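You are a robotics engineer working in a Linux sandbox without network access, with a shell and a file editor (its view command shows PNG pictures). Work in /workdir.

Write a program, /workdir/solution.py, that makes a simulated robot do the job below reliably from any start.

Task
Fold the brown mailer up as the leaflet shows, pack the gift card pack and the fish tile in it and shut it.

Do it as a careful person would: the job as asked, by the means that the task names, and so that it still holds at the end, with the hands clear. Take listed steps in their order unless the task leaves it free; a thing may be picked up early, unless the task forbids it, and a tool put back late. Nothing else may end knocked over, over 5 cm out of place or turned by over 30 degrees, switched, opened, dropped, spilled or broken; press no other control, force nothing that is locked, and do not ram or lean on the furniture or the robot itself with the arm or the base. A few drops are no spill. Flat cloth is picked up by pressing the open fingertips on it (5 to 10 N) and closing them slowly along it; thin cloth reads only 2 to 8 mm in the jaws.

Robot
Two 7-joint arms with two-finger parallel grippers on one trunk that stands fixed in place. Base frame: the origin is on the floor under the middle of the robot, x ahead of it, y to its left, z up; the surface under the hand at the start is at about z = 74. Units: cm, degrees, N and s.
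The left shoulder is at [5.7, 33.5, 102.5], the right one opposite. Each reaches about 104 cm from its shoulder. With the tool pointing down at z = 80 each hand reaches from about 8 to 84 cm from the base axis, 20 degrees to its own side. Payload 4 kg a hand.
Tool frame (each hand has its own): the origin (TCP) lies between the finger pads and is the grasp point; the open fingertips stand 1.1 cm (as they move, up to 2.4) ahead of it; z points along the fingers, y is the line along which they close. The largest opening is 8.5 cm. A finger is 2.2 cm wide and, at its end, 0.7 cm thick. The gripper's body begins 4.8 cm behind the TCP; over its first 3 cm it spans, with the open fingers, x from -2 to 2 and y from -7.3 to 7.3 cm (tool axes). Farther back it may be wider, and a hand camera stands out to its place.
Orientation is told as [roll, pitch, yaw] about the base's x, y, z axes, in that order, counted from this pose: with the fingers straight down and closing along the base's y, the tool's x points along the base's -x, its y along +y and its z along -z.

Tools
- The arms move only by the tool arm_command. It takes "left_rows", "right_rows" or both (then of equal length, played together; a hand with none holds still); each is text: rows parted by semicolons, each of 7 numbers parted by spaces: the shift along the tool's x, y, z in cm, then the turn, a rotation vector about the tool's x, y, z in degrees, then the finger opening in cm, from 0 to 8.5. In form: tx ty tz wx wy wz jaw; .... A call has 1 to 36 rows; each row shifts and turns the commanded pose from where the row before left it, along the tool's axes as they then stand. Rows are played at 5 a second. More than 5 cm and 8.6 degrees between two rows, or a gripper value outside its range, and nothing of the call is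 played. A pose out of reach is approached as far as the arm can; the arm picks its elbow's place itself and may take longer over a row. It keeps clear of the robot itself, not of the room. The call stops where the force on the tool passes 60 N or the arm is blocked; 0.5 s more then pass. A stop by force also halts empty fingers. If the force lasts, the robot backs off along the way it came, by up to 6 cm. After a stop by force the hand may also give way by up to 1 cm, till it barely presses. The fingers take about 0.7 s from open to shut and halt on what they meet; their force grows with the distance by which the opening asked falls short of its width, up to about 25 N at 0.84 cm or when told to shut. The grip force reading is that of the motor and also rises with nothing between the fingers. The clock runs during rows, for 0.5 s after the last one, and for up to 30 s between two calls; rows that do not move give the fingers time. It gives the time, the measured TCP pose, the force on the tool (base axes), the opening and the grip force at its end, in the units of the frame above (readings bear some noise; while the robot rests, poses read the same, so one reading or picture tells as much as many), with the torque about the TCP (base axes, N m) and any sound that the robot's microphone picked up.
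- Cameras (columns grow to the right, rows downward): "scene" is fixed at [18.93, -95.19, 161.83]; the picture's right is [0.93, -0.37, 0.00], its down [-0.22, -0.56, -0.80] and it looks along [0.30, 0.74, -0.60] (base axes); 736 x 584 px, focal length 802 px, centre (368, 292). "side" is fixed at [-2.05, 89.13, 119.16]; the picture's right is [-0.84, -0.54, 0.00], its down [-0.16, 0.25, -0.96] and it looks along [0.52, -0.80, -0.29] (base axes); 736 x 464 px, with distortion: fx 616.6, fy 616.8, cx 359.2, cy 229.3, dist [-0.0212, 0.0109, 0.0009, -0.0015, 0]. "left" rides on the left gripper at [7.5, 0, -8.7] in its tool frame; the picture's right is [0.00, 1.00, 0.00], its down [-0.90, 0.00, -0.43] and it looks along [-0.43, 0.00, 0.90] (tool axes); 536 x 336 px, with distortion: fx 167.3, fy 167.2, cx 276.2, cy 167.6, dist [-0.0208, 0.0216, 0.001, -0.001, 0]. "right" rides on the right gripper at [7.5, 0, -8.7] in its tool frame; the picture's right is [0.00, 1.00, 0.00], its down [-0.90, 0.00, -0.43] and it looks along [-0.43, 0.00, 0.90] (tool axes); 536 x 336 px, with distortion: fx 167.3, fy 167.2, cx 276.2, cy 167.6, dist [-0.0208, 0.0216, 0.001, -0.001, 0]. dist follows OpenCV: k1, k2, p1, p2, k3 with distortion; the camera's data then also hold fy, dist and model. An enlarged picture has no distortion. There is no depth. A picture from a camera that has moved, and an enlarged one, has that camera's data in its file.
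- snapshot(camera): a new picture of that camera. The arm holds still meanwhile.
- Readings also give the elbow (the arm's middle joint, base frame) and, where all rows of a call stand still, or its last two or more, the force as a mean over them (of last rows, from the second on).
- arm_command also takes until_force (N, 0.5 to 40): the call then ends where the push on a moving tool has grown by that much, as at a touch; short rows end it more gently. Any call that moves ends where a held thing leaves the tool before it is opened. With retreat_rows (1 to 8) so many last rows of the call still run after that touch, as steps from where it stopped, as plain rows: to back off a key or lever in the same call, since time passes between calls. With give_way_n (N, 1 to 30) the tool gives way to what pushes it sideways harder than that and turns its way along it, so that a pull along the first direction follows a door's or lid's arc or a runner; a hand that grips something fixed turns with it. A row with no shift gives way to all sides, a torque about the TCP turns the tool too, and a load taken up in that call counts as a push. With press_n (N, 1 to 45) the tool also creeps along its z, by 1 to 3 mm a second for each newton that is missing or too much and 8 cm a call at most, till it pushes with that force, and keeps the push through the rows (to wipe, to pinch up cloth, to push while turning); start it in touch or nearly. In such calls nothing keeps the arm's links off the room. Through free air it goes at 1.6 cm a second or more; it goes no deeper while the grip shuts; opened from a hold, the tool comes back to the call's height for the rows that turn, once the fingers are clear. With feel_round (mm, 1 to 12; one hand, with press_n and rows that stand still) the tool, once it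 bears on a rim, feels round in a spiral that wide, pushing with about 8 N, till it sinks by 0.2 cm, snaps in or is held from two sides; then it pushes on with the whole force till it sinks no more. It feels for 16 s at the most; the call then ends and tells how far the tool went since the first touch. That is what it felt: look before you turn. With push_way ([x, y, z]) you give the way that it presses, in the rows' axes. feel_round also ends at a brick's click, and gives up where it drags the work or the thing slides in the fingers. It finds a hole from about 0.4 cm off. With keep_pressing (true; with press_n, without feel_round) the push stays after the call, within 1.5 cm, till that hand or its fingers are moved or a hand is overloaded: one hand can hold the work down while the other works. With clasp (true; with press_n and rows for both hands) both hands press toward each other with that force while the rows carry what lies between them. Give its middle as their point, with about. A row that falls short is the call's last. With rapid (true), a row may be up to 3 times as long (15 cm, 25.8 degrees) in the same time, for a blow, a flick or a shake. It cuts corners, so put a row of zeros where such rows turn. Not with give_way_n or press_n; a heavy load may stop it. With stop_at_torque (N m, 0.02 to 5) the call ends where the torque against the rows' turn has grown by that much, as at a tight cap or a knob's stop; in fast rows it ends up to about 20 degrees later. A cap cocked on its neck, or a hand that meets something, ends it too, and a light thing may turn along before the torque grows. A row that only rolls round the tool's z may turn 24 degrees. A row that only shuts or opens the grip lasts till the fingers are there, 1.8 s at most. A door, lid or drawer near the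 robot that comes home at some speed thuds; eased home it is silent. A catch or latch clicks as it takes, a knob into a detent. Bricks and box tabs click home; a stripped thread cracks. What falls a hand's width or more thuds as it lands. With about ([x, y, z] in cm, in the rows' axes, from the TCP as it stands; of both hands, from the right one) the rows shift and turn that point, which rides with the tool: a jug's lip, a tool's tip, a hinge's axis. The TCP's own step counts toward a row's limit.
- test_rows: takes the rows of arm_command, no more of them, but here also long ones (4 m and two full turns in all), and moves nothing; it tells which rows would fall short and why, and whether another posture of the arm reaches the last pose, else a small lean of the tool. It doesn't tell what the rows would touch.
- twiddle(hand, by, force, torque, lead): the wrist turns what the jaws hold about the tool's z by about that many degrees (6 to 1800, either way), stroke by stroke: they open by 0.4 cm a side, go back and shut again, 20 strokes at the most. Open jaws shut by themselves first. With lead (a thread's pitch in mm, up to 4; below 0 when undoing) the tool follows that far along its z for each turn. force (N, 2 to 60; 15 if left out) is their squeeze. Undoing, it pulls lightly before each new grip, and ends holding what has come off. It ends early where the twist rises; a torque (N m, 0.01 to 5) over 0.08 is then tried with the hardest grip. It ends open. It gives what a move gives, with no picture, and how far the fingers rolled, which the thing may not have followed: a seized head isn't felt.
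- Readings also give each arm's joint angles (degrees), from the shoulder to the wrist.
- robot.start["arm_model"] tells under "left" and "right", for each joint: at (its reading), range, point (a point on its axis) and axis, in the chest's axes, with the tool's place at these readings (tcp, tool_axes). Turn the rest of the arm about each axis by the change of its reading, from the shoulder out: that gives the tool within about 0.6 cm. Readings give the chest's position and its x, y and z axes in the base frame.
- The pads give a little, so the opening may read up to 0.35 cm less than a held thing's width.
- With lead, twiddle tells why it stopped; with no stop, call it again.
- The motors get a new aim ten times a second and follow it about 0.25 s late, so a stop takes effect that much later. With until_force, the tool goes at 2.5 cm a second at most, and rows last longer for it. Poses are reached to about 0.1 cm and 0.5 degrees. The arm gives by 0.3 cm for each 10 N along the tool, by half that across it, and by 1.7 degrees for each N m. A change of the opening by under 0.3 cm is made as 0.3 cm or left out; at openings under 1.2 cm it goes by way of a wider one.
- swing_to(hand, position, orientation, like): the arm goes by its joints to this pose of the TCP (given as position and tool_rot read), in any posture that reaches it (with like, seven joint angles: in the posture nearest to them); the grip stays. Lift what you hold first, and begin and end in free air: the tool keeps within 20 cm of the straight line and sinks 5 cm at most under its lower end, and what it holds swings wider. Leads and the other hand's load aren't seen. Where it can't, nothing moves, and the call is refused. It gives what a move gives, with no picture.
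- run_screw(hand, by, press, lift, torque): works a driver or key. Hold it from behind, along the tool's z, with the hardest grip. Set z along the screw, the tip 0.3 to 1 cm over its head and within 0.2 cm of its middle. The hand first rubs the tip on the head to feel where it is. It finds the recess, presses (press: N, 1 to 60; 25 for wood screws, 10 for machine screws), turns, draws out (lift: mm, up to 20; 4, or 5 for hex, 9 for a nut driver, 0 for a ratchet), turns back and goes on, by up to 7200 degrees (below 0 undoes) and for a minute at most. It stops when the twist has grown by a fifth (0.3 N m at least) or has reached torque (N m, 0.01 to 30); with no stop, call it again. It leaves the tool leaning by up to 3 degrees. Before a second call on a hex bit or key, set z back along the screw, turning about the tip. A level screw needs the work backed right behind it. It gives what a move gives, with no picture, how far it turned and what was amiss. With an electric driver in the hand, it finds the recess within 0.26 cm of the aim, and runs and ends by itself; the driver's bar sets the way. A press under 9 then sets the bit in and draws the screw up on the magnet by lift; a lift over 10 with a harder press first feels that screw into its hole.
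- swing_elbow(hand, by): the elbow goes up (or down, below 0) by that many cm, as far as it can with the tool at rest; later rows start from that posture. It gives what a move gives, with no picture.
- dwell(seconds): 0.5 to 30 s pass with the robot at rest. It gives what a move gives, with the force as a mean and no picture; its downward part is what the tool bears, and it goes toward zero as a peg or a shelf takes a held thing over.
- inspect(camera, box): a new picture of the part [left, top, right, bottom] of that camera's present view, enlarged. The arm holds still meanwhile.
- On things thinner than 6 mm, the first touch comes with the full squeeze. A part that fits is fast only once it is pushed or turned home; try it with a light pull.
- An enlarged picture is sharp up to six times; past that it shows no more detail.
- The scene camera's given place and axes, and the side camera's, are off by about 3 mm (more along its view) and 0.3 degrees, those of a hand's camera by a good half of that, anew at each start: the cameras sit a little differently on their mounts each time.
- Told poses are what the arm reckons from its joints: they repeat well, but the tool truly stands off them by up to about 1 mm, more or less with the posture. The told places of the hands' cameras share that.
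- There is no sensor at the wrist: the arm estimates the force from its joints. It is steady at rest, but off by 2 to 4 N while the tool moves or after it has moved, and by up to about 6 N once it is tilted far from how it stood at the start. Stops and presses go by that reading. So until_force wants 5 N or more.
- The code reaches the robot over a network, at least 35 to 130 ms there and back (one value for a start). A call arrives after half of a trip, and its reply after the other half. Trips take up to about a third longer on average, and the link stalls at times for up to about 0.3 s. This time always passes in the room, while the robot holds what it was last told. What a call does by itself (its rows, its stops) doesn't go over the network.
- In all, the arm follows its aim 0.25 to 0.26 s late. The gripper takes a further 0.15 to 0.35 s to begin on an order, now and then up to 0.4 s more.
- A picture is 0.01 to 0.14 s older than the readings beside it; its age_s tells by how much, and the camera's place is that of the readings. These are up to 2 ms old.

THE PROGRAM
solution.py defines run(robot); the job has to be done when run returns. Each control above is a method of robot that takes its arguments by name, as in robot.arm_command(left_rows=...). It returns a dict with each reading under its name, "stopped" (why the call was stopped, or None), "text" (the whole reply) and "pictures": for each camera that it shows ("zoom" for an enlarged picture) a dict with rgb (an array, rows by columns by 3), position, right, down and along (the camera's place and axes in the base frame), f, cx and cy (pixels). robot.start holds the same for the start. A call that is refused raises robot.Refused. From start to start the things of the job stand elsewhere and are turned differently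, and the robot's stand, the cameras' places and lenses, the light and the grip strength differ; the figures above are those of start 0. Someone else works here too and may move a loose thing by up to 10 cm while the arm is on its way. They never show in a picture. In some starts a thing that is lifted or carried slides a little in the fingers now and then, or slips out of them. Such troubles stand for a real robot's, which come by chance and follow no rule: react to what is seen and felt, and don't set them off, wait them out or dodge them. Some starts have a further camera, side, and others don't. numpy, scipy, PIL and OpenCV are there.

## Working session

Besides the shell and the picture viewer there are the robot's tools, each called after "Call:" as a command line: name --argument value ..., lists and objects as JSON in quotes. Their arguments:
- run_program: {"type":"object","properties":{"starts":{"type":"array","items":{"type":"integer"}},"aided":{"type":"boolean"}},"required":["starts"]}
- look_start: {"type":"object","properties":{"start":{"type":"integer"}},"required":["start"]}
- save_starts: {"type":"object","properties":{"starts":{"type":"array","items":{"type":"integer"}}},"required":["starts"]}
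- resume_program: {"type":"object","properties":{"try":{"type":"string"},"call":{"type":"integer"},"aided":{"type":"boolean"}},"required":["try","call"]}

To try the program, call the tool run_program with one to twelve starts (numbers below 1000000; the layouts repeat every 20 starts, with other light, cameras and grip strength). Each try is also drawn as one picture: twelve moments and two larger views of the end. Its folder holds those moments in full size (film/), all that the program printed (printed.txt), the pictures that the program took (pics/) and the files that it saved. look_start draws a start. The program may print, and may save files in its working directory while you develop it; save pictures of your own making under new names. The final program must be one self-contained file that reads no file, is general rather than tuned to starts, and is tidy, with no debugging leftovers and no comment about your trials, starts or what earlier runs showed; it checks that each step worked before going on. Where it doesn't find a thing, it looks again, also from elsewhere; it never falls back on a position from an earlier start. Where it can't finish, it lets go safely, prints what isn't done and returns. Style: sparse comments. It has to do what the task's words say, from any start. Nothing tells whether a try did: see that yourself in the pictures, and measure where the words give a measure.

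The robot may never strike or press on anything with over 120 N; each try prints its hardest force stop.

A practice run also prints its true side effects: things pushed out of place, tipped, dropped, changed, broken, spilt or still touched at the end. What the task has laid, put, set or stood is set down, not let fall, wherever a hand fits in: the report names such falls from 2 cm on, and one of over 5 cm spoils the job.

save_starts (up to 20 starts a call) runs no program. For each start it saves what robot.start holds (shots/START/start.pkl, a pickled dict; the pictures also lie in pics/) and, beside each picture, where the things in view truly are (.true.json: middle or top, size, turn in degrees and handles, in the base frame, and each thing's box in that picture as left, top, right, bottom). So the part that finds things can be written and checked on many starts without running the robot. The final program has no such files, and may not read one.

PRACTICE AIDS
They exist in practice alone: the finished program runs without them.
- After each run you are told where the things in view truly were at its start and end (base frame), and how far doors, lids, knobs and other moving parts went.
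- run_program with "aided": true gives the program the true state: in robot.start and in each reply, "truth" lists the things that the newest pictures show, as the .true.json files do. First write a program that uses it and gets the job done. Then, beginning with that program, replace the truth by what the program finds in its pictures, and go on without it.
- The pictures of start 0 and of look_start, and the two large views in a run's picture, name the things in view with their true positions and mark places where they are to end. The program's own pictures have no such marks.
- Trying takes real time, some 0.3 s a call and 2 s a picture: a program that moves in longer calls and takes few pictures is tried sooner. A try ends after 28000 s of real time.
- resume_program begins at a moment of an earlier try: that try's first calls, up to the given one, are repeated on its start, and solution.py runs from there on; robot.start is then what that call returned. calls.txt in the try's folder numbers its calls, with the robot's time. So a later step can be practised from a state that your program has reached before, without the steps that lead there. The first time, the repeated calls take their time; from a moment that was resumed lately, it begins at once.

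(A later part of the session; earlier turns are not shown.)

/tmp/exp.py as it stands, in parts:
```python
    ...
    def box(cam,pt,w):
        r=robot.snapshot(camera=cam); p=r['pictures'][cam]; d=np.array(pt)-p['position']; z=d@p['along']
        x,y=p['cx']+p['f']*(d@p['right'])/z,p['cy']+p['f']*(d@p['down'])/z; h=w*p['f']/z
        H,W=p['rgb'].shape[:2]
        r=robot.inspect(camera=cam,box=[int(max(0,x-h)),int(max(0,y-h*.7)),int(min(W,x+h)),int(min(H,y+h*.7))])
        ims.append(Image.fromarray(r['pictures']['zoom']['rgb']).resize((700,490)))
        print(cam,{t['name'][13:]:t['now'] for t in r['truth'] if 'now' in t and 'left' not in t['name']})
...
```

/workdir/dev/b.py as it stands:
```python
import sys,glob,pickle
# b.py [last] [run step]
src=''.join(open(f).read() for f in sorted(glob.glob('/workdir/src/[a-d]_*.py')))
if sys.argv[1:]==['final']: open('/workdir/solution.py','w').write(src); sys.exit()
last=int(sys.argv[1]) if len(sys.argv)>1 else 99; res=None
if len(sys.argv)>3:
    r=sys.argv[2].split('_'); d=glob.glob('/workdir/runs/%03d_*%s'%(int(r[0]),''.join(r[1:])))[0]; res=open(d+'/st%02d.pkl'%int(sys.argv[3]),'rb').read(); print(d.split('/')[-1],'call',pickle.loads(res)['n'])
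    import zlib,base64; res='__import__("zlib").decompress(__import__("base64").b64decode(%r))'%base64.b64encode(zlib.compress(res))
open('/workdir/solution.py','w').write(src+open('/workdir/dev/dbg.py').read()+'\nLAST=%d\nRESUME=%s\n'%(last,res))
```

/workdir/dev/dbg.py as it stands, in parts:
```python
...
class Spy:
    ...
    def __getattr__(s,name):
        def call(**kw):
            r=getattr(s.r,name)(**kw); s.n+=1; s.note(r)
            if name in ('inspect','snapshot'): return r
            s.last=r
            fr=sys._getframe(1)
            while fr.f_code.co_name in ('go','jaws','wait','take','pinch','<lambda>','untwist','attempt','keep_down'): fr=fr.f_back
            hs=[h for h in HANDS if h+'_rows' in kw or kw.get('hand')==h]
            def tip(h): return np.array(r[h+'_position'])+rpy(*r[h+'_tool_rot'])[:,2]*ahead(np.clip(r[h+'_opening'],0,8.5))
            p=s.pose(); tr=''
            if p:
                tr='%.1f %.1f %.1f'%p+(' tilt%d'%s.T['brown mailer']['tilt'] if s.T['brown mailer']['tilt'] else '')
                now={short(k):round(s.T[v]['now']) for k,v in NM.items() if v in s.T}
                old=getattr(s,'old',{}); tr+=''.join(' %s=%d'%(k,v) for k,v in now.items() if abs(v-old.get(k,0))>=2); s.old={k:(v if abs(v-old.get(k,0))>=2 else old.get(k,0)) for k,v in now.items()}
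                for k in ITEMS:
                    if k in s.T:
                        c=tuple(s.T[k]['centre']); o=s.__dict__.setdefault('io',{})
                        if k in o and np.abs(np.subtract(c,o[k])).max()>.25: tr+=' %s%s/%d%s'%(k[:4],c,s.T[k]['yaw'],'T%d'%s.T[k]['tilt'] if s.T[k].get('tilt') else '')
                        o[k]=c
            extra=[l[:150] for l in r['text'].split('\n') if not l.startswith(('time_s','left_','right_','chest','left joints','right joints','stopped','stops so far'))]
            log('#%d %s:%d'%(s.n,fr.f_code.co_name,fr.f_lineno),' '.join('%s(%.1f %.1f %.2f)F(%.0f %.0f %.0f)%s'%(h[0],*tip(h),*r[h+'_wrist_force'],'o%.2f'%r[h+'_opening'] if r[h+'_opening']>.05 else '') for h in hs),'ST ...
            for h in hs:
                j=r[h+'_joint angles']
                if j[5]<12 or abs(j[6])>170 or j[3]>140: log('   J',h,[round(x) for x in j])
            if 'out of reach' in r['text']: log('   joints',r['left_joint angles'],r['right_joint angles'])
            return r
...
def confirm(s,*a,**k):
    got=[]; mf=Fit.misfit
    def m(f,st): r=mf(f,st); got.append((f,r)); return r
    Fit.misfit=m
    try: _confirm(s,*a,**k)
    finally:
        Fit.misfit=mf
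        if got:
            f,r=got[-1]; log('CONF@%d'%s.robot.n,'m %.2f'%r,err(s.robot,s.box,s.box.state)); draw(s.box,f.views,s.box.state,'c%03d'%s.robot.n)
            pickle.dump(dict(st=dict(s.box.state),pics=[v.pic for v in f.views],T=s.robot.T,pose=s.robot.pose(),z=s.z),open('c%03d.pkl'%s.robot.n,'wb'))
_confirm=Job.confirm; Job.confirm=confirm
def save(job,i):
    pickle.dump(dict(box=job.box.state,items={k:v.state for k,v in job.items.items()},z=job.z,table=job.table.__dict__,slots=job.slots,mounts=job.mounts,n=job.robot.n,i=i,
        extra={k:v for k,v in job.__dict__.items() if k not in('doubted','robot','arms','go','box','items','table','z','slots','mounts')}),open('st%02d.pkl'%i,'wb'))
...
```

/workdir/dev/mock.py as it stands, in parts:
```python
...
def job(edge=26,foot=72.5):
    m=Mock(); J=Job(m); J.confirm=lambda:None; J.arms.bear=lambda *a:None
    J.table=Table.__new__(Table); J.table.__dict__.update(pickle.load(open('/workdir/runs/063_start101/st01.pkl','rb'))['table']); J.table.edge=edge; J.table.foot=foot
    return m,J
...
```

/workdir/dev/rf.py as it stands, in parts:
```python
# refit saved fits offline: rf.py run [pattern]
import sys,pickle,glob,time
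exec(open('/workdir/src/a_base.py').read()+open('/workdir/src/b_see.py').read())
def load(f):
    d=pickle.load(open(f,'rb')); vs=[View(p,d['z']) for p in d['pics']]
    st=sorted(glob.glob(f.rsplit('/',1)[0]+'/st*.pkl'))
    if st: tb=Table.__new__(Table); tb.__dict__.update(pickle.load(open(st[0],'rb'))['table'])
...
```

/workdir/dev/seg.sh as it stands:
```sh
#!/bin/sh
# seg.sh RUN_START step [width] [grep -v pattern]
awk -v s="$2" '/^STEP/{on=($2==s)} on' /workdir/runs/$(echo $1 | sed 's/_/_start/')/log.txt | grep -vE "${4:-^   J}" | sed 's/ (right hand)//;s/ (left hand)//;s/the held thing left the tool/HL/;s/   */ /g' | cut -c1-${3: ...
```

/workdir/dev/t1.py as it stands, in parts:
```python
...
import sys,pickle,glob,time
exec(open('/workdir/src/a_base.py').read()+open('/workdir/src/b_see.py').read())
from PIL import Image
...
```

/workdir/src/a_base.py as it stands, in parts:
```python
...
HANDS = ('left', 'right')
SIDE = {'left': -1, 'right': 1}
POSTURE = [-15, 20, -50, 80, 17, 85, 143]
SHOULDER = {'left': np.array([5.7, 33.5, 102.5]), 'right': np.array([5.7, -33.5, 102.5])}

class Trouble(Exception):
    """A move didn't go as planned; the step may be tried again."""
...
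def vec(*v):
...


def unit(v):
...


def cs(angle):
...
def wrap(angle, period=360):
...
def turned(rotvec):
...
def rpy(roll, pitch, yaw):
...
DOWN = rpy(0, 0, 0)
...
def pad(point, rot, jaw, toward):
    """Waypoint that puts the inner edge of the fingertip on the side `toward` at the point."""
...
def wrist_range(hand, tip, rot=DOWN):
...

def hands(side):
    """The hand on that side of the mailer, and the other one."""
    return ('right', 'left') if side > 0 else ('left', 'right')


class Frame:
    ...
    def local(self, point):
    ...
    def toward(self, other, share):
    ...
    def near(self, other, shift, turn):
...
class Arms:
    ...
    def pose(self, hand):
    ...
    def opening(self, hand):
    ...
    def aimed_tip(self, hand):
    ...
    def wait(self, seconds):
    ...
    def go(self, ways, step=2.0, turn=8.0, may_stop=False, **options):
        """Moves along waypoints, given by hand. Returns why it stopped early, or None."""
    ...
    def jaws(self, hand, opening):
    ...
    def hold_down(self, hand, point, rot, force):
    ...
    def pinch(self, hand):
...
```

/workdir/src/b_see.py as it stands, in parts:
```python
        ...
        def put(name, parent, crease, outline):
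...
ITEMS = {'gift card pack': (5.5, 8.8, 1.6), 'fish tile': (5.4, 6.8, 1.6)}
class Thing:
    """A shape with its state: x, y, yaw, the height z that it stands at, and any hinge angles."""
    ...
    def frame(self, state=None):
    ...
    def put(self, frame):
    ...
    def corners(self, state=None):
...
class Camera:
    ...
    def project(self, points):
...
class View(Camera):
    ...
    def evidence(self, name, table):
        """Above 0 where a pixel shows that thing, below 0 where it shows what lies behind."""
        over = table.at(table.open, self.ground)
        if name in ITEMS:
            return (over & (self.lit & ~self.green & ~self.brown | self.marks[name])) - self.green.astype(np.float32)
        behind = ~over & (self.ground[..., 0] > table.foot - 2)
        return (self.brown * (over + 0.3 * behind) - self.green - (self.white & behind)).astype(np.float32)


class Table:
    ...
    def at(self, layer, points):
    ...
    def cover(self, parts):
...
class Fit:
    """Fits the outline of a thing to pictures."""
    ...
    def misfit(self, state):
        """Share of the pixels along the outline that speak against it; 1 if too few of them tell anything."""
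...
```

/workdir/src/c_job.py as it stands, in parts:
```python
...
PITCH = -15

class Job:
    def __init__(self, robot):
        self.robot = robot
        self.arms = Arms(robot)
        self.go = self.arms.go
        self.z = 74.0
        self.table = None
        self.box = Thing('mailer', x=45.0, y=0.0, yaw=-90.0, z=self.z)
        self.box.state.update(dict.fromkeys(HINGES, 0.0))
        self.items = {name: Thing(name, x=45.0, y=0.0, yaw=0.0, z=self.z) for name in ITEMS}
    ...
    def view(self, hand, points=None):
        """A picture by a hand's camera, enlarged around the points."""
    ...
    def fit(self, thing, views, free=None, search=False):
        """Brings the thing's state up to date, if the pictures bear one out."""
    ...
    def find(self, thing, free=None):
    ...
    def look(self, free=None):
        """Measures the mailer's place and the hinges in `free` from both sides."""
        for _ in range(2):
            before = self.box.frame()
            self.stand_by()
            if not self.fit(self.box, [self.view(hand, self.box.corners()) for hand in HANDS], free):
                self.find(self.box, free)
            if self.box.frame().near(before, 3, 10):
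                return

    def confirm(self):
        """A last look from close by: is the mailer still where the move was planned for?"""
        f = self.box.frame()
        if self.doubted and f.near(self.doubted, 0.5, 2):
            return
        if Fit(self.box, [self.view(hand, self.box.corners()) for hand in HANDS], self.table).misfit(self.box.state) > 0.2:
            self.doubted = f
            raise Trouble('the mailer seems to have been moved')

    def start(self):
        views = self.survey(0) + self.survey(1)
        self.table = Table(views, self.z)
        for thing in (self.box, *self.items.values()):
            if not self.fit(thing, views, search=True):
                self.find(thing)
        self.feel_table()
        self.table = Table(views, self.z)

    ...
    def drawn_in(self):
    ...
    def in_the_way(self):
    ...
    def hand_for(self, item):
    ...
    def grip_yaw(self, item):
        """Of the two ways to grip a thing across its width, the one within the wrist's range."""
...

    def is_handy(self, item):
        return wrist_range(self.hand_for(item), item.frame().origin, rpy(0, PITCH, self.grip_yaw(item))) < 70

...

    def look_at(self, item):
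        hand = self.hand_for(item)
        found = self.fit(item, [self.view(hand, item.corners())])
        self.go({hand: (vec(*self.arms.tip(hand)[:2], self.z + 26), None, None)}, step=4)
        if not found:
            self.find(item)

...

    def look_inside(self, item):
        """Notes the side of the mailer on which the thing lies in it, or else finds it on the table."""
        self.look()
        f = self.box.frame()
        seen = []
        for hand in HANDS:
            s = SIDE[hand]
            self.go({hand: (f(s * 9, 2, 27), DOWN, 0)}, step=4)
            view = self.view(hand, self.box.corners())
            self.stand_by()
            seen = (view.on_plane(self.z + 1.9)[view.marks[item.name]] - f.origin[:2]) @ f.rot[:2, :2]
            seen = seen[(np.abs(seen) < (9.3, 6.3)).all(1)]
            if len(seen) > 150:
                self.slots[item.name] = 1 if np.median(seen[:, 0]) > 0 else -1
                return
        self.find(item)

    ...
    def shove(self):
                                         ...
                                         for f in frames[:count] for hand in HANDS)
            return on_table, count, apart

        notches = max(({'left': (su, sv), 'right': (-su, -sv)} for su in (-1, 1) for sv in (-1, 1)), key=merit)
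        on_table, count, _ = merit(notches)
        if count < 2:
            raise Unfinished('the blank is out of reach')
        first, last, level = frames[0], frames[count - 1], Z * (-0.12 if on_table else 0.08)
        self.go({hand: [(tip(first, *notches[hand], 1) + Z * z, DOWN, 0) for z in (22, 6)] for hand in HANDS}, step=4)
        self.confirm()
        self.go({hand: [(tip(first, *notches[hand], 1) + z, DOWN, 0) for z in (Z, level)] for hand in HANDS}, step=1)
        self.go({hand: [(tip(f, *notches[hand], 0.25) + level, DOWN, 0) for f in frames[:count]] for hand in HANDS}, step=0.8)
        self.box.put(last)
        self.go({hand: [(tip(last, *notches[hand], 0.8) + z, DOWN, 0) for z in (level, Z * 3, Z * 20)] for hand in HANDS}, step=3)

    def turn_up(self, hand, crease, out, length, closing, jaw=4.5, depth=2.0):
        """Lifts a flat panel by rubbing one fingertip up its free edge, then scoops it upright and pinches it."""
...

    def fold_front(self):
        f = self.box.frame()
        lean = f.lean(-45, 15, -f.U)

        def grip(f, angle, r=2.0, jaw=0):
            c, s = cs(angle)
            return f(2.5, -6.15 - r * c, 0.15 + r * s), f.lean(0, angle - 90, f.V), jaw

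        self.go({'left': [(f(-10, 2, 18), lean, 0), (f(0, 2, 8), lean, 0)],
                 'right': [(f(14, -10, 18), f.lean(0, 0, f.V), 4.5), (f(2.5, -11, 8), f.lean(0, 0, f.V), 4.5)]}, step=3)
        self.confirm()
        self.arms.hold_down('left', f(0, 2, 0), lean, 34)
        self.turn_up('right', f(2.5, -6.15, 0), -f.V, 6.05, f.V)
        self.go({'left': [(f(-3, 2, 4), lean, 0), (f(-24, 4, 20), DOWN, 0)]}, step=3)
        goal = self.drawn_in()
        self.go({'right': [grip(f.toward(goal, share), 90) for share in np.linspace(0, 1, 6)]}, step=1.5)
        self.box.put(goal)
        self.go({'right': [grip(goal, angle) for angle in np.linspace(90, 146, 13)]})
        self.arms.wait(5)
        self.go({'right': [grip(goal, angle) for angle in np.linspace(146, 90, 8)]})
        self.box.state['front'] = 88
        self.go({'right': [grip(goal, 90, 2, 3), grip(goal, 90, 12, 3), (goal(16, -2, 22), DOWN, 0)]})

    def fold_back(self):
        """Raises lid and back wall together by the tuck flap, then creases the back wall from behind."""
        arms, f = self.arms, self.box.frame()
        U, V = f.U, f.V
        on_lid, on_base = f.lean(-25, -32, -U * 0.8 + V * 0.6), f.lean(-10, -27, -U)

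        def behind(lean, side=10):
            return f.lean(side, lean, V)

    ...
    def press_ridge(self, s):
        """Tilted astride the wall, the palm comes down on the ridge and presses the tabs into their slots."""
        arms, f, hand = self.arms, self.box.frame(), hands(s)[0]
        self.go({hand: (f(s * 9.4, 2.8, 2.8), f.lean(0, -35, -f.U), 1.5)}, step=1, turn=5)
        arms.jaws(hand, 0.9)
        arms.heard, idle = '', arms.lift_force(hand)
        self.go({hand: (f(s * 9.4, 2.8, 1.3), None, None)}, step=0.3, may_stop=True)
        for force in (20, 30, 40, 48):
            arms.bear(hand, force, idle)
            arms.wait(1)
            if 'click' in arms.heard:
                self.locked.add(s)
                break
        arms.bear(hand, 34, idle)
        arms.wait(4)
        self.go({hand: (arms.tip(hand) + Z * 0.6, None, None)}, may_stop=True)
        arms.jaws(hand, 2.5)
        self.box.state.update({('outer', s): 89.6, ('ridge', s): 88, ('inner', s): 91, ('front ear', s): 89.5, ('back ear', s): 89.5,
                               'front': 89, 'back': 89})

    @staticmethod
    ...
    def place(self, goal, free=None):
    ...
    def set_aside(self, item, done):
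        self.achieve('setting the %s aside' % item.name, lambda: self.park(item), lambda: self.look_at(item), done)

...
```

View /workdir/runs/069_start102/jam.png

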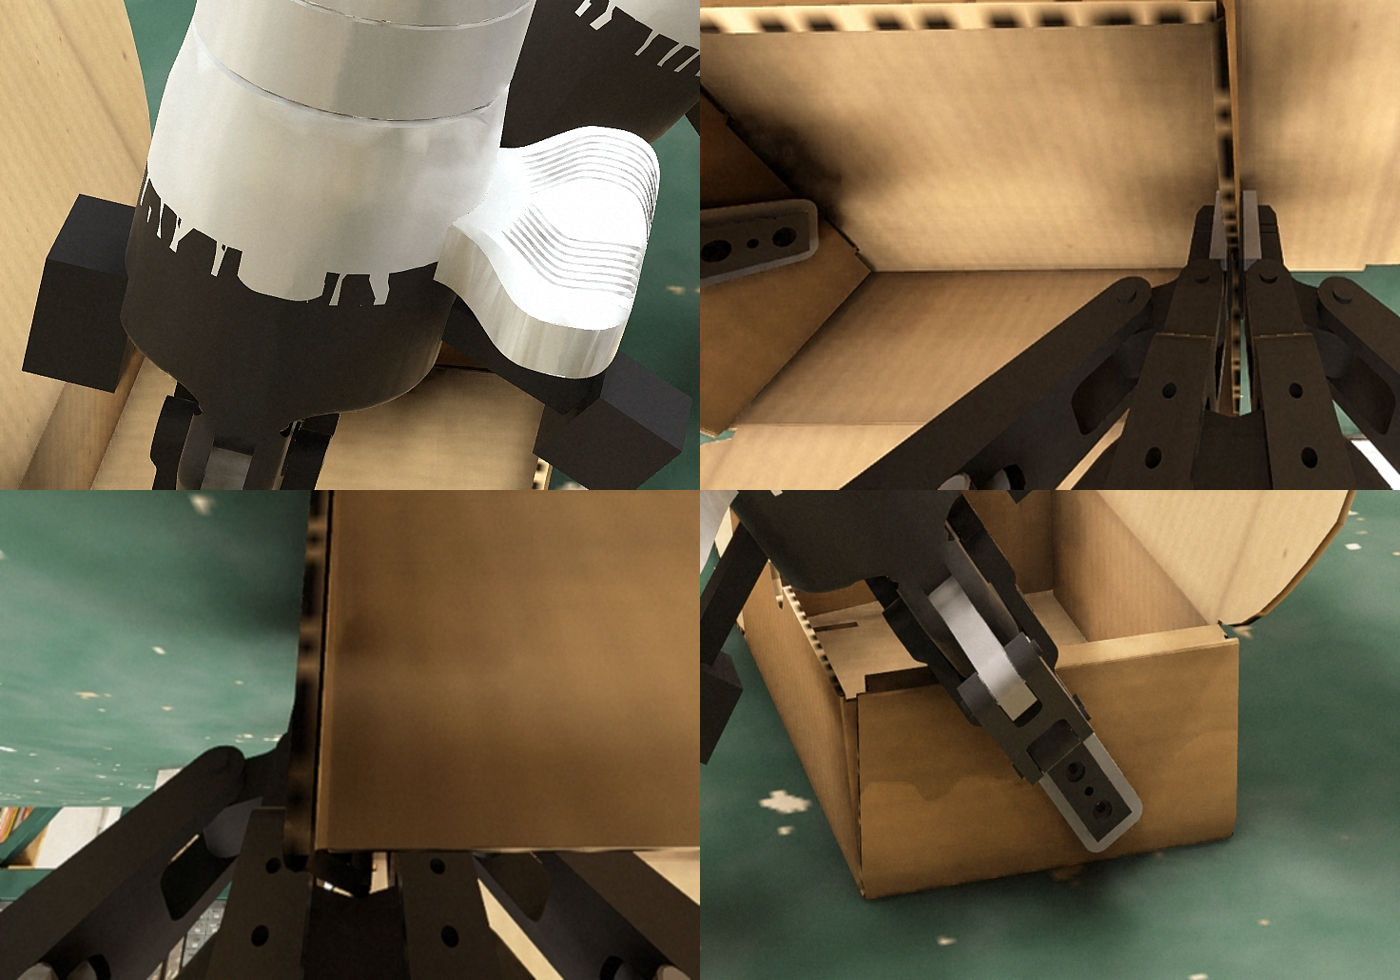

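```bash
cd /workdir; sh dev/seg.sh 068_114 12 170 | head -36; echo; sh dev/seg.sh 068_115 10 170 | head -64 | grep -v withdraw
```

```text
STEP 12 lowering the lid call 422 t=843
#423 bring_to:955 l(44.0 28.2 101.96)F(-1 1 -0) | 44.1 -0.1 -88.2
#424 by_front_wall:944 r(38.7 0.1 83.12)F(-1 -0 0)o3.08 | 44.1 -0.1 -88.2
CONF@426 m 0.17 err 1.07 0.27 -0.3
#427 by_front_wall:946 r(39.2 0.1 76.49)F(-0 -1 1)o0.80 | 45.1 -0.1 -88.2 gift(45.8, -3.7, 75.1)/-90 fish(45.8, 3.8, 75.1)/92
#428 by_front_wall:947 r(39.2 0.1 76.51)F(-1 -1 1)o0.28 | 45.4 -0.1 -88.5 gift(46.1, -3.6, 75.1)/-90 fish(46.1, 3.8, 75.1)/92
#429 by_front_wall:948 r(36.5 0.1 76.49)F(-1 1 0)o0.28 | 42.7 -0.3 -90.0 gift(43.3, -3.9, 75.1)/-92 fish(43.5, 3.6, 75.1)/90
#430 bring_to:956 r(36.6 -21.9 93.85)F(0 0 -0) | 42.7 -0.3 -90.0
#431 hover:605 l(46.4 20.0 101.94)F(-1 3 -1) r(46.7 -19.9 101.89)F(-0 -0 0) | 42.7 -0.3 -90.0
FIT@433 mailer ok m 0.04 (43.9 -0.1 -90.0) err 1.18 0.18 0.0 lid=-25/-26 tuck=60/66
#434 lower_lid:1125 l(37.5 2.8 87.00)F(-1 3 -0) r(56.0 -15.9 84.52)F(-1 2 2) | 42.7 -0.3 -90.0
CONF@436 m 0.23 err 1.18 0.18 0.0
PRINT lowering the lid: the mailer seems to have been moved
#437 withdraw:1187 l(37.5 2.8 87.20)F(-1 4 -2)o3.00 | 42.7 -0.3 -90.0
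#438 withdraw:1187 r(56.1 -16.0 84.79)F(-1 2 2)o3.00 | 42.7 -0.3 -90.0
#439 withdraw:1187 l(34.2 4.8 94.27)F(-3 3 -2)o3.00 | 42.7 -0.3 -90.0
#440 withdraw:1187 r(58.8 -21.6 89.78)F(0 4 3)o3.00 | 42.7 -0.3 -90.0
#441 withdraw:1187 l(34.1 7.7 99.35)F(-0 2 -2)o3.00 | 42.7 -0.3 -90.0
#442 withdraw:1187 r(58.9 -24.7 94.80)F(0 -0 1)o3.00 | 42.7 -0.3 -90.0
#443 withdraw:1187 l(34.1 14.6 101.99)F(0 1 -1)o3.00 | 42.7 -0.3 -90.0
#444 withdraw:1187 r(58.8 -31.7 102.08)F(-0 -1 -0)o3.00 | 42.7 -0.3 -90.0
#445 hover:605 l(48.0 19.8 101.96)F(-2 4 -1) r(47.9 -20.0 102.02)F(1 -0 0) | 42.7 -0.3 -90.0
FIT@447 mailer ok m 0.03 (43.8 -0.2 -90.0) err 1.06 0.13 0.0 lid=-26/-26 tuck=60/66
#448 lower_lid:1125 l(37.3 2.8 87.00)F(-1 3 -0) r(55.8 -16.2 84.61)F(-1 2 3) | 42.7 -0.3 -90.0
#449 lower_lid:1128 r(55.8 -4.7 84.54)F(0 2 2) | 42.7 -0.3 -90.0
#450 hold_down:246 l(37.4 2.7 82.15)F(-1 2 -2) | 42.7 -0.3 -90.0
#451 hold_down:248 l(37.4 2.8 80.63)F(-3 5 12) | 42.7 -0.3 -90.0
#452 bear:243 l(37.5 2.8 80.61)F(-3 6 17) | 42.7 -0.3 -90.0
#453 lower_lid:1130 r(44.5 -0.2 88.15)F(2 2 2) | 42.7 -0.3 -90.0 back=91 lid=32
#454 lower_lid:1131 | 42.7 -0.3 -90.0
#455 lower_lid:1132 l(39.8 21.8 92.05)F(-1 3 -2) | 40.9 -0.3 -93.0 lid=23 gift(41.5, -3.9, 75.1)/-95 fish(42.1, 3.5, 75.1)/87
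#456 lower_lid:1134 r(44.3 -0.2 82.22)F(0 1 2) | 37.5 0.1 -96.0 lid=11 gift(37.8, -3.6, 75.1)/-98 fish(39.0, 3.9, 75.1)/84
#457 lower_lid:1135 | 37.5 0.1 -96.0
#458 lower_lid:1137 r(51.7 -8.1 94.06)F(-0 3 1) | 37.5 0.1 -96.0 lid=9
#459 hover:605 l(47.8 19.7 101.97)F(-2 2 -2) r(47.7 -20.1 102.08)F(-0 0 -0) | 37.5 0.1 -95.8
FIT@461 mailer ok m 0.03 (37.8 0.3 -95.9) err 0.26 0.20 -0.1 lid=8/9 tuck=54/66

STEP 10 packing the gift card pack call 303 t=637
#304 take_up:734 r(61.2 -25.7 79.99)F(-1 1 1)o7.43 | 41.8 -0.3 -91.5
FIT@305 gift c ok m 0.00 (61.2 -25.8 17.7) err 0.11 -0.46 -0.3 
#306 take_up:747 r(61.8 -25.6 75.65)F(2 0 12)o7.76 | 41.8 -0.3 -91.5 gift(62.7, -19.5, 74.8)/-163
#307 take_up:748 r(61.6 -25.6 75.36)F(2 2 9)o6.20 | 41.8 -0.3 -91.5 gift(61.4, -19.8, 74.8)/-166
#308 take_up:749 r(61.4 -25.7 75.01)F(-0 3 4)o5.00 | 41.8 -0.3 -91.5 gift(60.2, -20.0, 74.8)/-168
#309 take_up:750 r(61.3 -25.8 75.82)F(-1 1 -1)o4.68 | 41.8 -0.3 -91.5
PRINT packing the gift card pack: the gift card pack is not in the fingers
#318 hover:605 l(46.1 19.5 102.00)F(-1 0 0) r(46.0 -20.5 102.05)F(0 -1 0) | 41.8 -0.3 -91.5
FIT@320 mailer ok m 0.03 (42.0 -0.5 -91.5) err 0.23 -0.16 0.0 
#321 look_inside:806 l(44.3 8.5 100.95)F(0 1 -1) | 41.8 -0.3 -91.0
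#323 hover:605 l(46.1 19.4 101.99)F(1 -0 2) r(46.0 -20.5 102.04)F(0 -0 -0) | 41.8 -0.3 -91.5
#324 look_inside:806 r(43.8 -9.5 101.04)F(-0 1 0) | 41.8 -0.3 -91.0
#326 hover:605 l(46.1 19.5 101.99)F(1 -1 2) r(46.0 -20.5 102.07)F(-0 1 1) | 41.8 -0.3 -91.5
#327 hover:605 l(42.0 22.0 112.05)F(0 0 1) r(42.0 -22.0 112.06)F(-1 0 -1) | 41.8 -0.3 -91.5
FIT@329 gift c ok m 0.00 (60.4 -20.2 15.1) err 0.16 -0.24 3.1 
#330 take_up:734 r(60.4 -20.2 80.03)F(-0 2 1)o7.48 | 41.8 -0.3 -91.0
FIT@331 gift c ok m 0.01 (60.4 -20.8 12.4) err 0.16 -0.84 0.4 
#332 take_up:747 r(60.4 -20.8 74.71)F(-0 -0 1)o7.43 | 41.8 -0.3 -91.0
#333 take_up:748 r(60.3 -20.9 74.71)F(-0 -0 0)o5.84 | 41.8 -0.3 -91.0
#334 take_up:749 r(60.3 -20.8 74.82)F(0 -0 0)o5.47 | 41.8 -0.3 -91.0
#335 take_up:750 r(60.3 -20.8 75.85)F(-1 0 -1)o5.47 | 41.8 -0.3 -91.0 gift(60.2, -20.0, 75.8)/-168
#336 pack:790 r(40.5 -18.6 75.99)F(-0 0 1)o5.47 | 38.8 1.4 -98.0 lid=-20 gift(39.7, -18.4, 76.0)/-91
#337 pack:792 r(41.8 -4.2 76.50)F(-0 1 3)o4.63 STOP 13: HL | 39.5 7.0 -86.0 lid=-22 rR=90 iR=89 wR=103 gift(40.8, -4.6, 76.7)/142T90
#338 pack:792 r(41.9 -4.2 76.59)F(0 2 2)o4.63 | 39.6 7.0 -86.0
PRINT packing the gift card pack: the gift card pack is not in the fingers
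#347 hover:605 l(46.0 19.5 102.00)F(0 0 2) r(46.1 -20.5 101.94)F(-1 0 -2) | 39.6 7.1 -86.0
FIT@349 mailer ok m 0.10 (39.5 6.8 -85.4) err -0.09 -0.29 0.6 
#350 hover:605 l(43.4 26.8 101.97)F(-0 -0 1) r(43.5 -13.2 101.98)F(-0 0 -2) | 39.6 7.1 -85.9
FIT@352 mailer ok m 0.09 (39.3 6.9 -85.4) err -0.26 -0.24 0.5 
#353 look_inside:806 l(40.5 15.9 100.96)F(1 0 2) | 39.6 7.1 -86.0
#355 hover:605 l(43.3 26.9 102.02)F(1 -1 1) r(43.3 -13.2 102.02)F(0 0 -1) | 39.6 7.1 -85.9
#356 look_inside:806 r(42.0 -1.9 101.06)F(0 0 -0) | 39.6 7.1 -86.0
#358 hover:605 l(43.3 26.9 102.01)F(-1 0 1) r(43.4 -13.2 102.03)F(0 1 -0) | 39.6 7.1 -85.9
#359 hover:605 l(42.0 22.0 112.00)F(-0 -1 1) r(42.0 -22.1 112.09)F(-0 1 1) | 39.6 7.1 -86.0
FIT@361 gift c BAD m 1.00 1.00 1.00 (75.5 -66.1 52.0) err 34.69 -61.45 -90.0 
#362 hover:605 l(54.0 26.0 109.96)F(0 1 1) r(54.0 -26.1 109.93)F(0 1 1) | 39.6 7.1 -86.0
FIT@364 gift c BAD m 1.00 1.00 1.00 (83.7 -66.0 52.0) err 42.89 -61.36 -90.0 
#365 hover:605 l(36.0 16.1 115.96)F(0 1 0) r(36.1 -16.1 115.99)F(-0 -1 0) | 39.6 7.1 -86.0
FIT@367 gift c BAD m 1.00 1.00 0.17 (42.0 -3.4 113.2) err 1.21 1.19 -28.8 
ABORT Unfinished('the gift card pack is not to be seen') [2.9, 6.2, -30.6, 75.6, 3.2, 99.0, 147.0] [-27.7, 26.8, -96.0, 74.8, 28.0, 106.2, 119.5]
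```

View /workdir/runs/068_start114/f433.jpg

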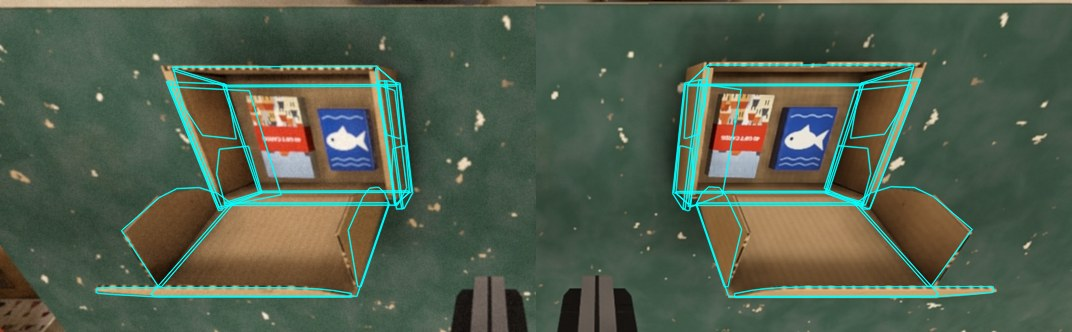

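```bash
cd /workdir; grep -h "FIT.*\(gift\|fish\)" runs/06[3-8]*/log.txt | grep -v BAD | awk '{print $2,$(NF-6),$(NF-5),$(NF-4),$(NF-2),$(NF-1),$NF}' | tr '\n' ';'; cat > dev/ev.py <<'E'
# ev.py file.pkl... : picture with true outline | evidence
import sys,pickle,glob
sys.path.insert(0,'/workdir/dev')
from rf import *
from PIL import Image
rows=[]
for f in sys.argv[1:]:
    d,vs,tb,th=load(f); t=d['T'][d['name']]; th.state.update(x=t['centre'][0],y=t['centre'][1],yaw=t['yaw'],z=t['centre'][2]-.8)
    v=vs[0]; im=d['pics'][0]['rgb'].copy(); e=np.dstack([((v.evidence(th.name,tb)+1)*127).astype('u1')]*3)
    for a in (im,e): cv2.polylines(a,[cv2.convexHull((v.project(th.corners())*16).astype(np.int32))],True,(0,255,255),1,cv2.LINE_AA,4)
    rows.append(np.hstack([im,e]))
Image.fromarray(np.vstack(rows)).save('/tmp/a.png')
E
python3 dev/ev.py runs/068_start115/f331_gift.pkl runs/068_start115/f305_gift.pkl
```

```text
gift (38.7 -30.2 15.1) 0.25 -1.00 -1.9;fish (49.5 32.7 191.5) 0.18 0.01 1.5;gift (38.4 -29.4 16.6) -0.03 -0.17 -0.4;gift (43.9 -39.6 -120.0) 0.05 -0.17 0.0;gift (44.1 -39.7 -120.0) 0.34 -0.29 0.0;fish (49.0 33.0 190.3) -0.30 0.28 0.3;gift (70.9 -24.4 -73.8) -0.03 -0.30 1.2;fish (42.4 22.7 128.8) -0.07 0.01 1.8;fish (42.5 22.6 126.9) 0.05 -0.06 -0.1;fish (44.5 32.3 -60.0) 0.05 -0.18 0.0;gift (40.9 -36.4 121.7) 0.10 -0.39 -2.3;fish (54.5 22.5 116.6) 0.25 -0.07 -0.4;gift (40.3 -36.0 123.8) -0.45 -0.04 -0.2;gift (43.8 -42.1 -119.9) 0.03 -0.27 0.1;fish (54.6 22.6 117.5) 0.37 0.05 0.5;fish (59.0 24.5 -60.0) 0.35 0.10 1.0;gift (79.2 -64.5 0.5) 18.05 -39.21 -17.5;fish (53.6 29.2 95.6) 0.13 -0.19 2.6;fish (53.3 29.4 93.2) -0.15 -0.01 0.2;fish (55.0 31.9 -60.0) -0.20 -0.02 0.0;gift (70.9 -24.4 107.8) -0.03 -0.26 2.8;fish (42.4 22.7 126.7) -0.10 -0.01 -0.3;fish (42.5 22.6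 127.5) 0.02 -0.08 0.5;fish (44.6 32.3 -60.0) 0.07 -0.18 0.0;gift (62.4 -13.6 -10.2) 0.14 -0.37 0.8;fish (56.6 47.3 114.0) 0.09 0.99 1.0;gift (62.3 -13.5 -11.6) 0.02 -0.25 -0.6;gift (69.5 -23.9 -120.6) 0.15 -0.03 -1.6;gift (69.6 -24.1 -119.2) 0.25 -0.20 -0.2;fish (56.6 46.2 112.6) 0.09 -0.08 -0.4;fish (56.6 46.2 112.6) 0.14 -0.08 -0.4;gift (61.2 -25.7 19.4) 0.11 -0.41 1.4;fish (53.6 29.3 92.8) 0.10 -0.13 -0.2;fish (53.3 29.4 92.8) -0.18 -0.01 -0.2;fish (55.0 31.9 -60.0) -0.15 -0.05 0.0;gift (61.2 -25.8 17.7) 0.11 -0.46 -0.3;gift (60.4 -20.2 15.1) 0.16 -0.24 3.1;gift (60.4 -20.8 12.4) 0.16 -0.84 0.4;gift (60.8 -35.5 171.2) 0.41 -0.30 0.2;fish (69.6 25.0 43.2) 0.27 -0.18 -0.8;fish (69.4 25.1 43.2) 0.09 -0.11 -0.8;fish (69.6 27.4 -59.3) -0.03 -0.17 0.7;
```

View /tmp/a.png

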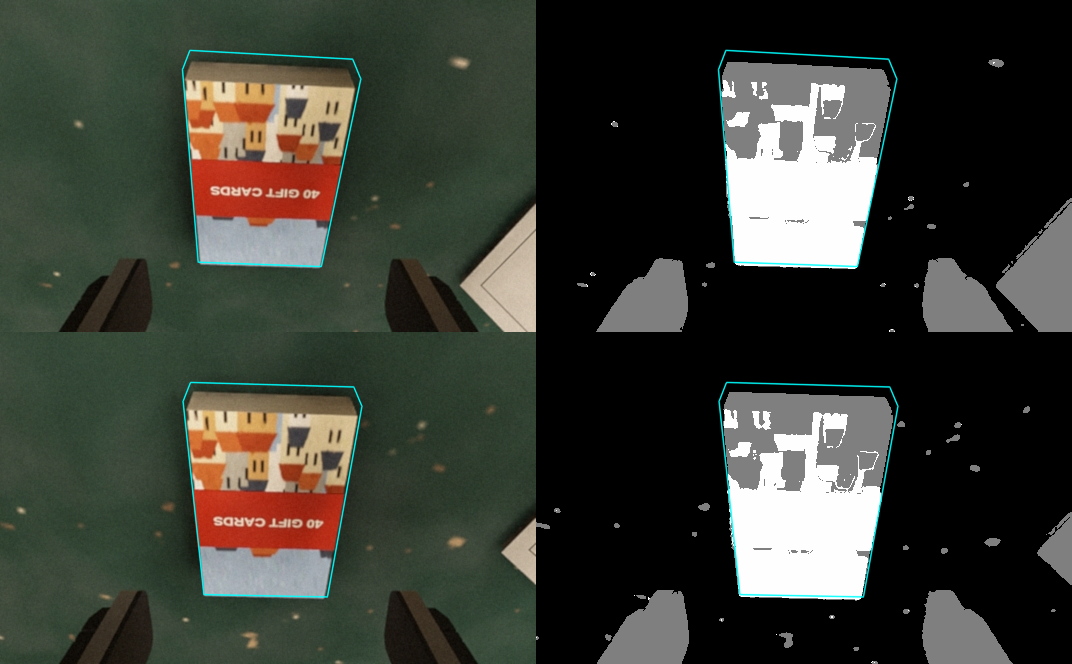

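```bash
cd /workdir; python3 - <<'E'
p='src/b_see.py'; s=open(p).read()
s=s.replace("""            return (over & (self.lit & ~self.green & ~self.brown | self.marks[name])) - self.green.astype(np.float32)
""","""            telling = self.lit & ~self.green & ~self.brown | self.marks[name]
            return (over * (telling + 0.4 * self.brown) - self.green).astype(np.float32)
""")
open(p,'w').write(s)

p='src/a_base.py'; s=open(p).read()
s=s.replace('''def hands(side):''','''def within_reach(hand, tip, rot):
    """The place, drawn toward the shoulder as far as the arm's length asks."""
    way = tip - 33.4 * rot[:, 2] - SHOULDER[hand]
    return tip - unit(way) * max(0, np.linalg.norm(way) - 71)


def hands(side):''')
s=s.replace("""SHOULDER = {""","""BULGES = np.array([(10, 0, -11), (0, 7.3, -8), (0, -7.3, -8), (-9, 0, -17)])
SHOULDER = {""")
open(p,'w').write(s)

p='src/c_job.py'; s=open(p).read()
a=s.index("    def is_handy(self, item):"); b=s.index("    def look_at(self, item):")
s=s[:a]+'''    def leeway(self, item, pitch):
        """How much room the arm's reach, the mailer and the leaflet leave for a grip at this pitch."""
        f, rot = self.box.frame(), rpy(0, pitch, self.grip_yaw(item))
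        reach = wrist_range(self.hand_for(item), item.frame()(0, 0, 3), rot)
        bulges, mailer = item.frame().origin + BULGES @ rot.T, f.local(self.box.corners())
        gaps = np.linalg.norm(f.local(bulges) - np.clip(f.local(bulges), mailer.min(0), mailer.max(0)), axis=1)
        return min(reach - 29, 70.5 - reach, gaps.min() - 2.5, self.table.at(self.table.room(~self.table.leaflet), bulges[:3]).min() - 1)

    def take_up(self, item, pitches):
        """Grips a thing across its width and lifts it just off the table. Returns the hand, its pitch and its yaw."""
        arms = self.arms
        for _ in range(4):
            f, hand, yaw = item.frame(), self.hand_for(item), self.grip_yaw(item)
            pitch = max(pitches, key=lambda p: min(self.leeway(item, p), 0.5))
            rot, halfway = rpy(0, pitch, yaw), vec(*(arms.tip(hand) + f.origin)[:2] / 2, self.z + 26)
            self.go({hand: [(within_reach(hand, tip, r), r, 7.4)
                            for tip, r in ((halfway, rpy(0, 0, yaw / 2)), (f(0, 0, 16), rot), (f(0, 0, 6), rot))]}, step=4)
            if self.fit(item, [self.view(hand, item.corners())]) and item.frame().near(f, 1.5, 12):
                f = item.frame()
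                yaw += wrap(f.yaw + 90 - yaw, 180)
                rot = rpy(0, pitch, yaw)
                self.go({hand: (f(0, 0, 2.8), rot, 7.4)}, step=1.2)
                blocked = self.go({hand: (f(0, 0, 0.7), rot, 7.4)}, step=0.5, may_stop=True, until_force=7)
                if not blocked and self.fit(item, [self.view(hand, item.corners())]) and item.frame().near(f, 0.8, 8):
                    arms.jaws(hand, ITEMS[item.name][0] + 0.3)
                    arms.jaws(hand, ITEMS[item.name][0] - 0.9)
                    self.carry(hand, item, (f(0, 0, 1.8), rot, None), 0.6)
                    return hand, pitch, yaw
            self.go({hand: (within_reach(hand, f(0, 0, 12), rot), rot, 7.4)}, step=3)
            self.look_at(item, hand)
        raise Trouble('the %s does not lie still' % item.name)

    def carry(self, hand, item, way, step=2.5):
        if self.go({hand: way}, step=step, may_stop=True) or abs(self.arms.opening(hand) - ITEMS[item.name][0]) > 0.5:
            raise Trouble('the %s is not in the fingers' % item.name)

    def held_at(self, hand, item, pitch):
        """Measures a thing that is held just above the table. Returns its frame, or None."""
        tip, rot = self.arms.tip(hand), self.arms.pose(hand)[1]
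        item.put(Frame(*tip[:2], np.degrees(np.arctan2(rot[1, 1], rot[0, 1])), self.z))
        held = Thing(item.name, **{**item.state, 'z': tip[2] - 0.7})
        return held.frame() if self.fit(held, [self.view(hand, held.corners())]) else None

    def set_down(self, hand, item):
        tip, rot = self.arms.aimed_tip(hand), self.arms.aim[hand][1]
        item.put(Frame(*tip[:2], np.degrees(np.arctan2(rot[1, 1], rot[0, 1])), self.z))
        self.go({hand: (item.frame()(0, 0, 0.7), None, None)}, step=0.4, may_stop=True, until_force=8)
        self.arms.jaws(hand, 7.4)
        self.go({hand: (item.frame()(0, 0, 12), None, 7.4)}, step=3)

    def park(self, item):
        hand, pitch, _ = self.take_up(item, (0, 20, -20))
        table, rot = self.table, rpy(0, pitch, -SIDE[hand] * 30)
        others = [other.corners() for other in self.items.values() if other is not item]
        reach = [np.linalg.norm(table.points - 33.4 * r[:, 2] - SHOULDER[hand], axis=2) for r in (rot, rpy(0, PITCH, -SIDE[hand] * 30))]
        room = np.minimum.reduce([table.room(~self.in_the_way()) - 5.5, table.room(table.top) - 5, table.room(~table.leaflet) - 9,
                                  table.room(~table.cover(others)) - 7, np.minimum(*reach) - 30.5, 66 - np.maximum(*reach)])
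        way = np.linalg.norm(table.points - item.frame().origin, axis=2)
        spot = table.points.reshape(-1, 3)[np.argmax(np.minimum(room, 1) * 20 - way)]
        self.carry(hand, item, (spot + Z * 1.8, rot, None))
        self.set_down(hand, item)

'''+s[b:]
a=s.index("    def look_at(self, item):"); b=s.index("    def look_inside(self, item):")
s=s[:a]+'''    def look_at(self, item, hand):
        found = self.fit(item, [self.view(hand)], search=True)
        self.go({hand: (within_reach(hand, vec(*self.arms.tip(hand)[:2], self.z + 26), DOWN), None, None)}, step=4)
        if not found:
            self.find(item)

    def pack(self, item):
        self.set_aside(item, lambda: self.leeway(item, PITCH) > 0)
        hand, _, yaw = self.take_up(item, (PITCH,))
        f, s = self.box.frame(), SIDE[hand]
        slot = -s if s in self.slots.values() else s
        u, v, _ = f.local(item.frame().origin)
        level = rpy(0, PITCH, f.yaw + 90)
        rot, beside = turned(f.V * -slot * 10) @ level, (f(s * 21, -1, 1.8), level, None)
        self.carry(hand, item, [(f(s * max(s * u, 26), v - np.clip(v - 10, 0, 4), 1.8), None, None),
                                (f(s * max((s * u + 21) / 2, 26), max(v / 2, 1), 1.8), rpy(0, PITCH, yaw / 2), None), beside])
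        held = self.held_at(hand, item, PITCH)
        slid = f.local(held.origin)[1] + 1 if held else 9
        if abs(slid) > 1.5 or not self.is_in_place([hands(s)[1]]):
            self.set_down(hand, item)
            raise Trouble('the %s or the mailer has shifted' % item.name)
        over = [(f(s * 17, -1, 8.5), rot, None), (f(slot * 2, -0.4 - slid, 8.8), rot, None)]
        self.carry(hand, item, [*over, (f(slot * 2.4, -slid, 7.5), rot, None)])
        if self.go({hand: [(f(slot * 3.7, -slid, z), rot, None) for z in (2.6, 1.57)]}, step=0.5, may_stop=True, until_force=8):
            if self.arms.tip(hand)[2] > self.z + 3.8:
                self.carry(hand, item, [*over[::-1], beside])
                self.set_down(hand, item)
                raise Trouble('the %s did not go in' % item.name)
        self.arms.jaws(hand, 6.2)
        self.go({hand: [(f(slot * 2.5, -0.5, 5), rot, 6.2), (f(slot * 2, -3, 14), rot, 6.2), (f(s * 20, -4, 20), DOWN, 0)]})

'''+s[b:]
s=s.replace("""    def held_at(self, hand, item, pitch):
        \"\"\"Measures a thing that is held just above the table. Returns its frame, or None.\"\"\"
        tip, rot = self.arms.tip(hand), self.arms.pose(hand)[1]
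        item.put(Frame(*tip[:2], np.degrees(np.arctan2(rot[1, 1], rot[0, 1])), self.z))
        held = Thing(item.name, **{**item.state, 'z': tip[2] - 0.7})
""","""    def under(self, hand):
        closing = self.arms.pose(hand)[1][:, 1]
        return Frame(*self.arms.tip(hand)[:2], np.degrees(np.arctan2(closing[1], closing[0])), self.z)

    def held_at(self, hand, item):
        \"\"\"Measures a thing that is held just above the table. Returns its frame, or None.\"\"\"
        held = Thing(item.name, z=self.z + 1.1)
        held.put(self.under(hand))
""").replace("self.held_at(hand, item, PITCH)","self.held_at(hand, item)")
s=s.replace("""        tip, rot = self.arms.aimed_tip(hand), self.arms.aim[hand][1]
        item.put(Frame(*tip[:2], np.degrees(np.arctan2(rot[1, 1], rot[0, 1])), self.z))
""","""        item.put(self.under(hand))
""")
s=s.replace("lambda: self.look_at(item), done)","lambda: self.look_at(item, self.hand_for(item)), done)")
a=s.index("    def confirm(self):"); b=s.index("    def start(self):")
s=s[:a]+'''    def is_in_place(self, which=HANDS):
        """A last look from close by. A doubt is not raised twice about the same place."""
        f = self.box.frame()
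        if self.doubted and f.near(self.doubted, 0.5, 2):
            return True
        if Fit(self.box, [self.view(hand, self.box.corners()) for hand in which], self.table).misfit(self.box.state) < 0.2:
            return True
        self.doubted = f
        return False

    def confirm(self):
        if not self.is_in_place():
            raise Trouble('the mailer seems to have been moved')

'''+s[b:]
# shove heights
s=s.replace("for z in (22, 6)] for hand in HANDS}, step=4)","for z in (10, 6)] for hand in HANDS}, step=4)")
s=s.replace("for z in (level, Z * 3, Z * 20)] for hand","for z in (level, Z * 3, Z * 10)] for hand")
# front wall
a=s.index("    def fold_front(self):"); b=s.index("    def fold_back(self):")
s=s[:a]+'''    def fold_front(self):
        """Creases the front wall far enough for it to stand upright by itself, and draws the blank in by it."""
        f = self.box.frame()
        lean = f.lean(-45, 15, -f.U)

        def press(angle):
            c, s = cs(angle)
            return pad(f(4, -6.15 - 4.6 * c - 0.15 * s, 0.4 + 4.6 * s - 0.15 * c), f.lean(12, 0, f.V), 3, -f.V)

        def grip(f, z=2.2, jaw=0):
            return f(2.5, -6.15, z), f.lean(0, 0, f.V), jaw

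        self.go({'left': [(f(-10, 2, 18), lean, 0), (f(0, 2.5, 8), lean, 0)],
                 'right': [(f(14, -10, 18), f.lean(0, 0, f.V), 4.5), (f(2.5, -11, 8), f.lean(0, 0, f.V), 4.5)]}, step=3)
        self.confirm()
        self.arms.hold_down('left', f(0, 2.5, 0), lean, 34)
        self.turn_up('right', f(2.5, -6.15, 0), -f.V, 6.05, f.V)
        self.go({'right': [grip(f, 2.2, 1.5), *map(press, np.linspace(88, 157, 15))]})
        self.arms.wait(5)
        self.box.state['front'] = 89
        self.go({'right': [*map(press, np.linspace(150, 80, 8)), grip(f, 2.2, 2), grip(f, 2.2, 0.7)]})
        self.arms.pinch('right')
        self.go({'left': [(f(-3, 2.5, 4), lean, 0), (f(-24, 4, 20), DOWN, 0)]}, step=3)
        goal = self.drawn_in()
        self.go({'right': [grip(f.toward(goal, share)) for share in np.linspace(0, 1, 6)]}, step=1.5)
        self.box.put(goal)
        self.go({'right': [grip(goal, 2.2, 3), grip(goal, 12, 3), (goal(16, -2, 22), DOWN, 0)]})

'''+s[b:]
# hinges of a locked side are known
s=s.replace("""        self.box.state.update({('outer', s): 89.6, ('ridge', s): 88, ('inner', s): 91, ('front ear', s): 89.5, ('back ear', s): 89.5,
                               'front': 89, 'back': 89})
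""","""        self.box.state.update(locked_angles(s))
""")
s=s.replace("""class Job:
""","""def locked_angles(s):
    return {('outer', s): 89.6, ('ridge', s): 88, ('inner', s): 91, ('front ear', s): 89.5, ('back ear', s): 89.5, 'front': 89.5, 'back': 90}


class Job:
""")
s=s.replace("""        \"\"\"Measures the mailer's place and the hinges in `free` from both sides.\"\"\"
""","""        \"\"\"Measures the mailer's place and, unless a side's lock fixes them, the hinges in `free`.\"\"\"
        free = {hinge: span for hinge, span in (free or {}).items() if not any(hinge in locked_angles(s) for s in self.locked)}
""")
open(p,'w').write(s)
p='dev/dbg.py'; s=open(p).read()
s=s.replace("    try: _confirm(s,*a,**k)","    try: return _confirm(s,*a,**k)").replace("_confirm=Job.confirm; Job.confirm=confirm","_confirm=Job.is_in_place; Job.is_in_place=confirm")
s=s.replace("'untwist','attempt',","'untwist','attempt','carry',")
open(p,'w').write(s)
E
sed -i "s/J.confirm=lambda:None/J.is_in_place=lambda *a:True/" dev/mock.py; python3 dev/mock.py 21 71 | grep front;  python3 dev/t1.py runs/067*/f010_mail.pkl | cut -c1-200; python3 dev/b.py 6
```

```text
front attempt 236 right j2=-1
front fold_front 932 right j2=-3
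bring by_front_wall 988 right j2=6
067_start107/ 21.0 70.5 ['mail 0.4 -0.1 -0 m0.02', 'gift 0.5 -0.2 -1 m0.01', 'gift 38.7 -39.3 -90 m1.00', 'fish 0.3 -0.1 -0 m0.00']
067_start115/ 20.5 72.0 ['mail 0.0 -0.2 0 m0.01', 'gift 0.2 -0.8 1 m0.01', 'gift 23.1 -40.5 22 m1.00', 'gift 12.2 -40.6 34 m1.00', 'fish 0.1 -0.2 3 m0.00']
```

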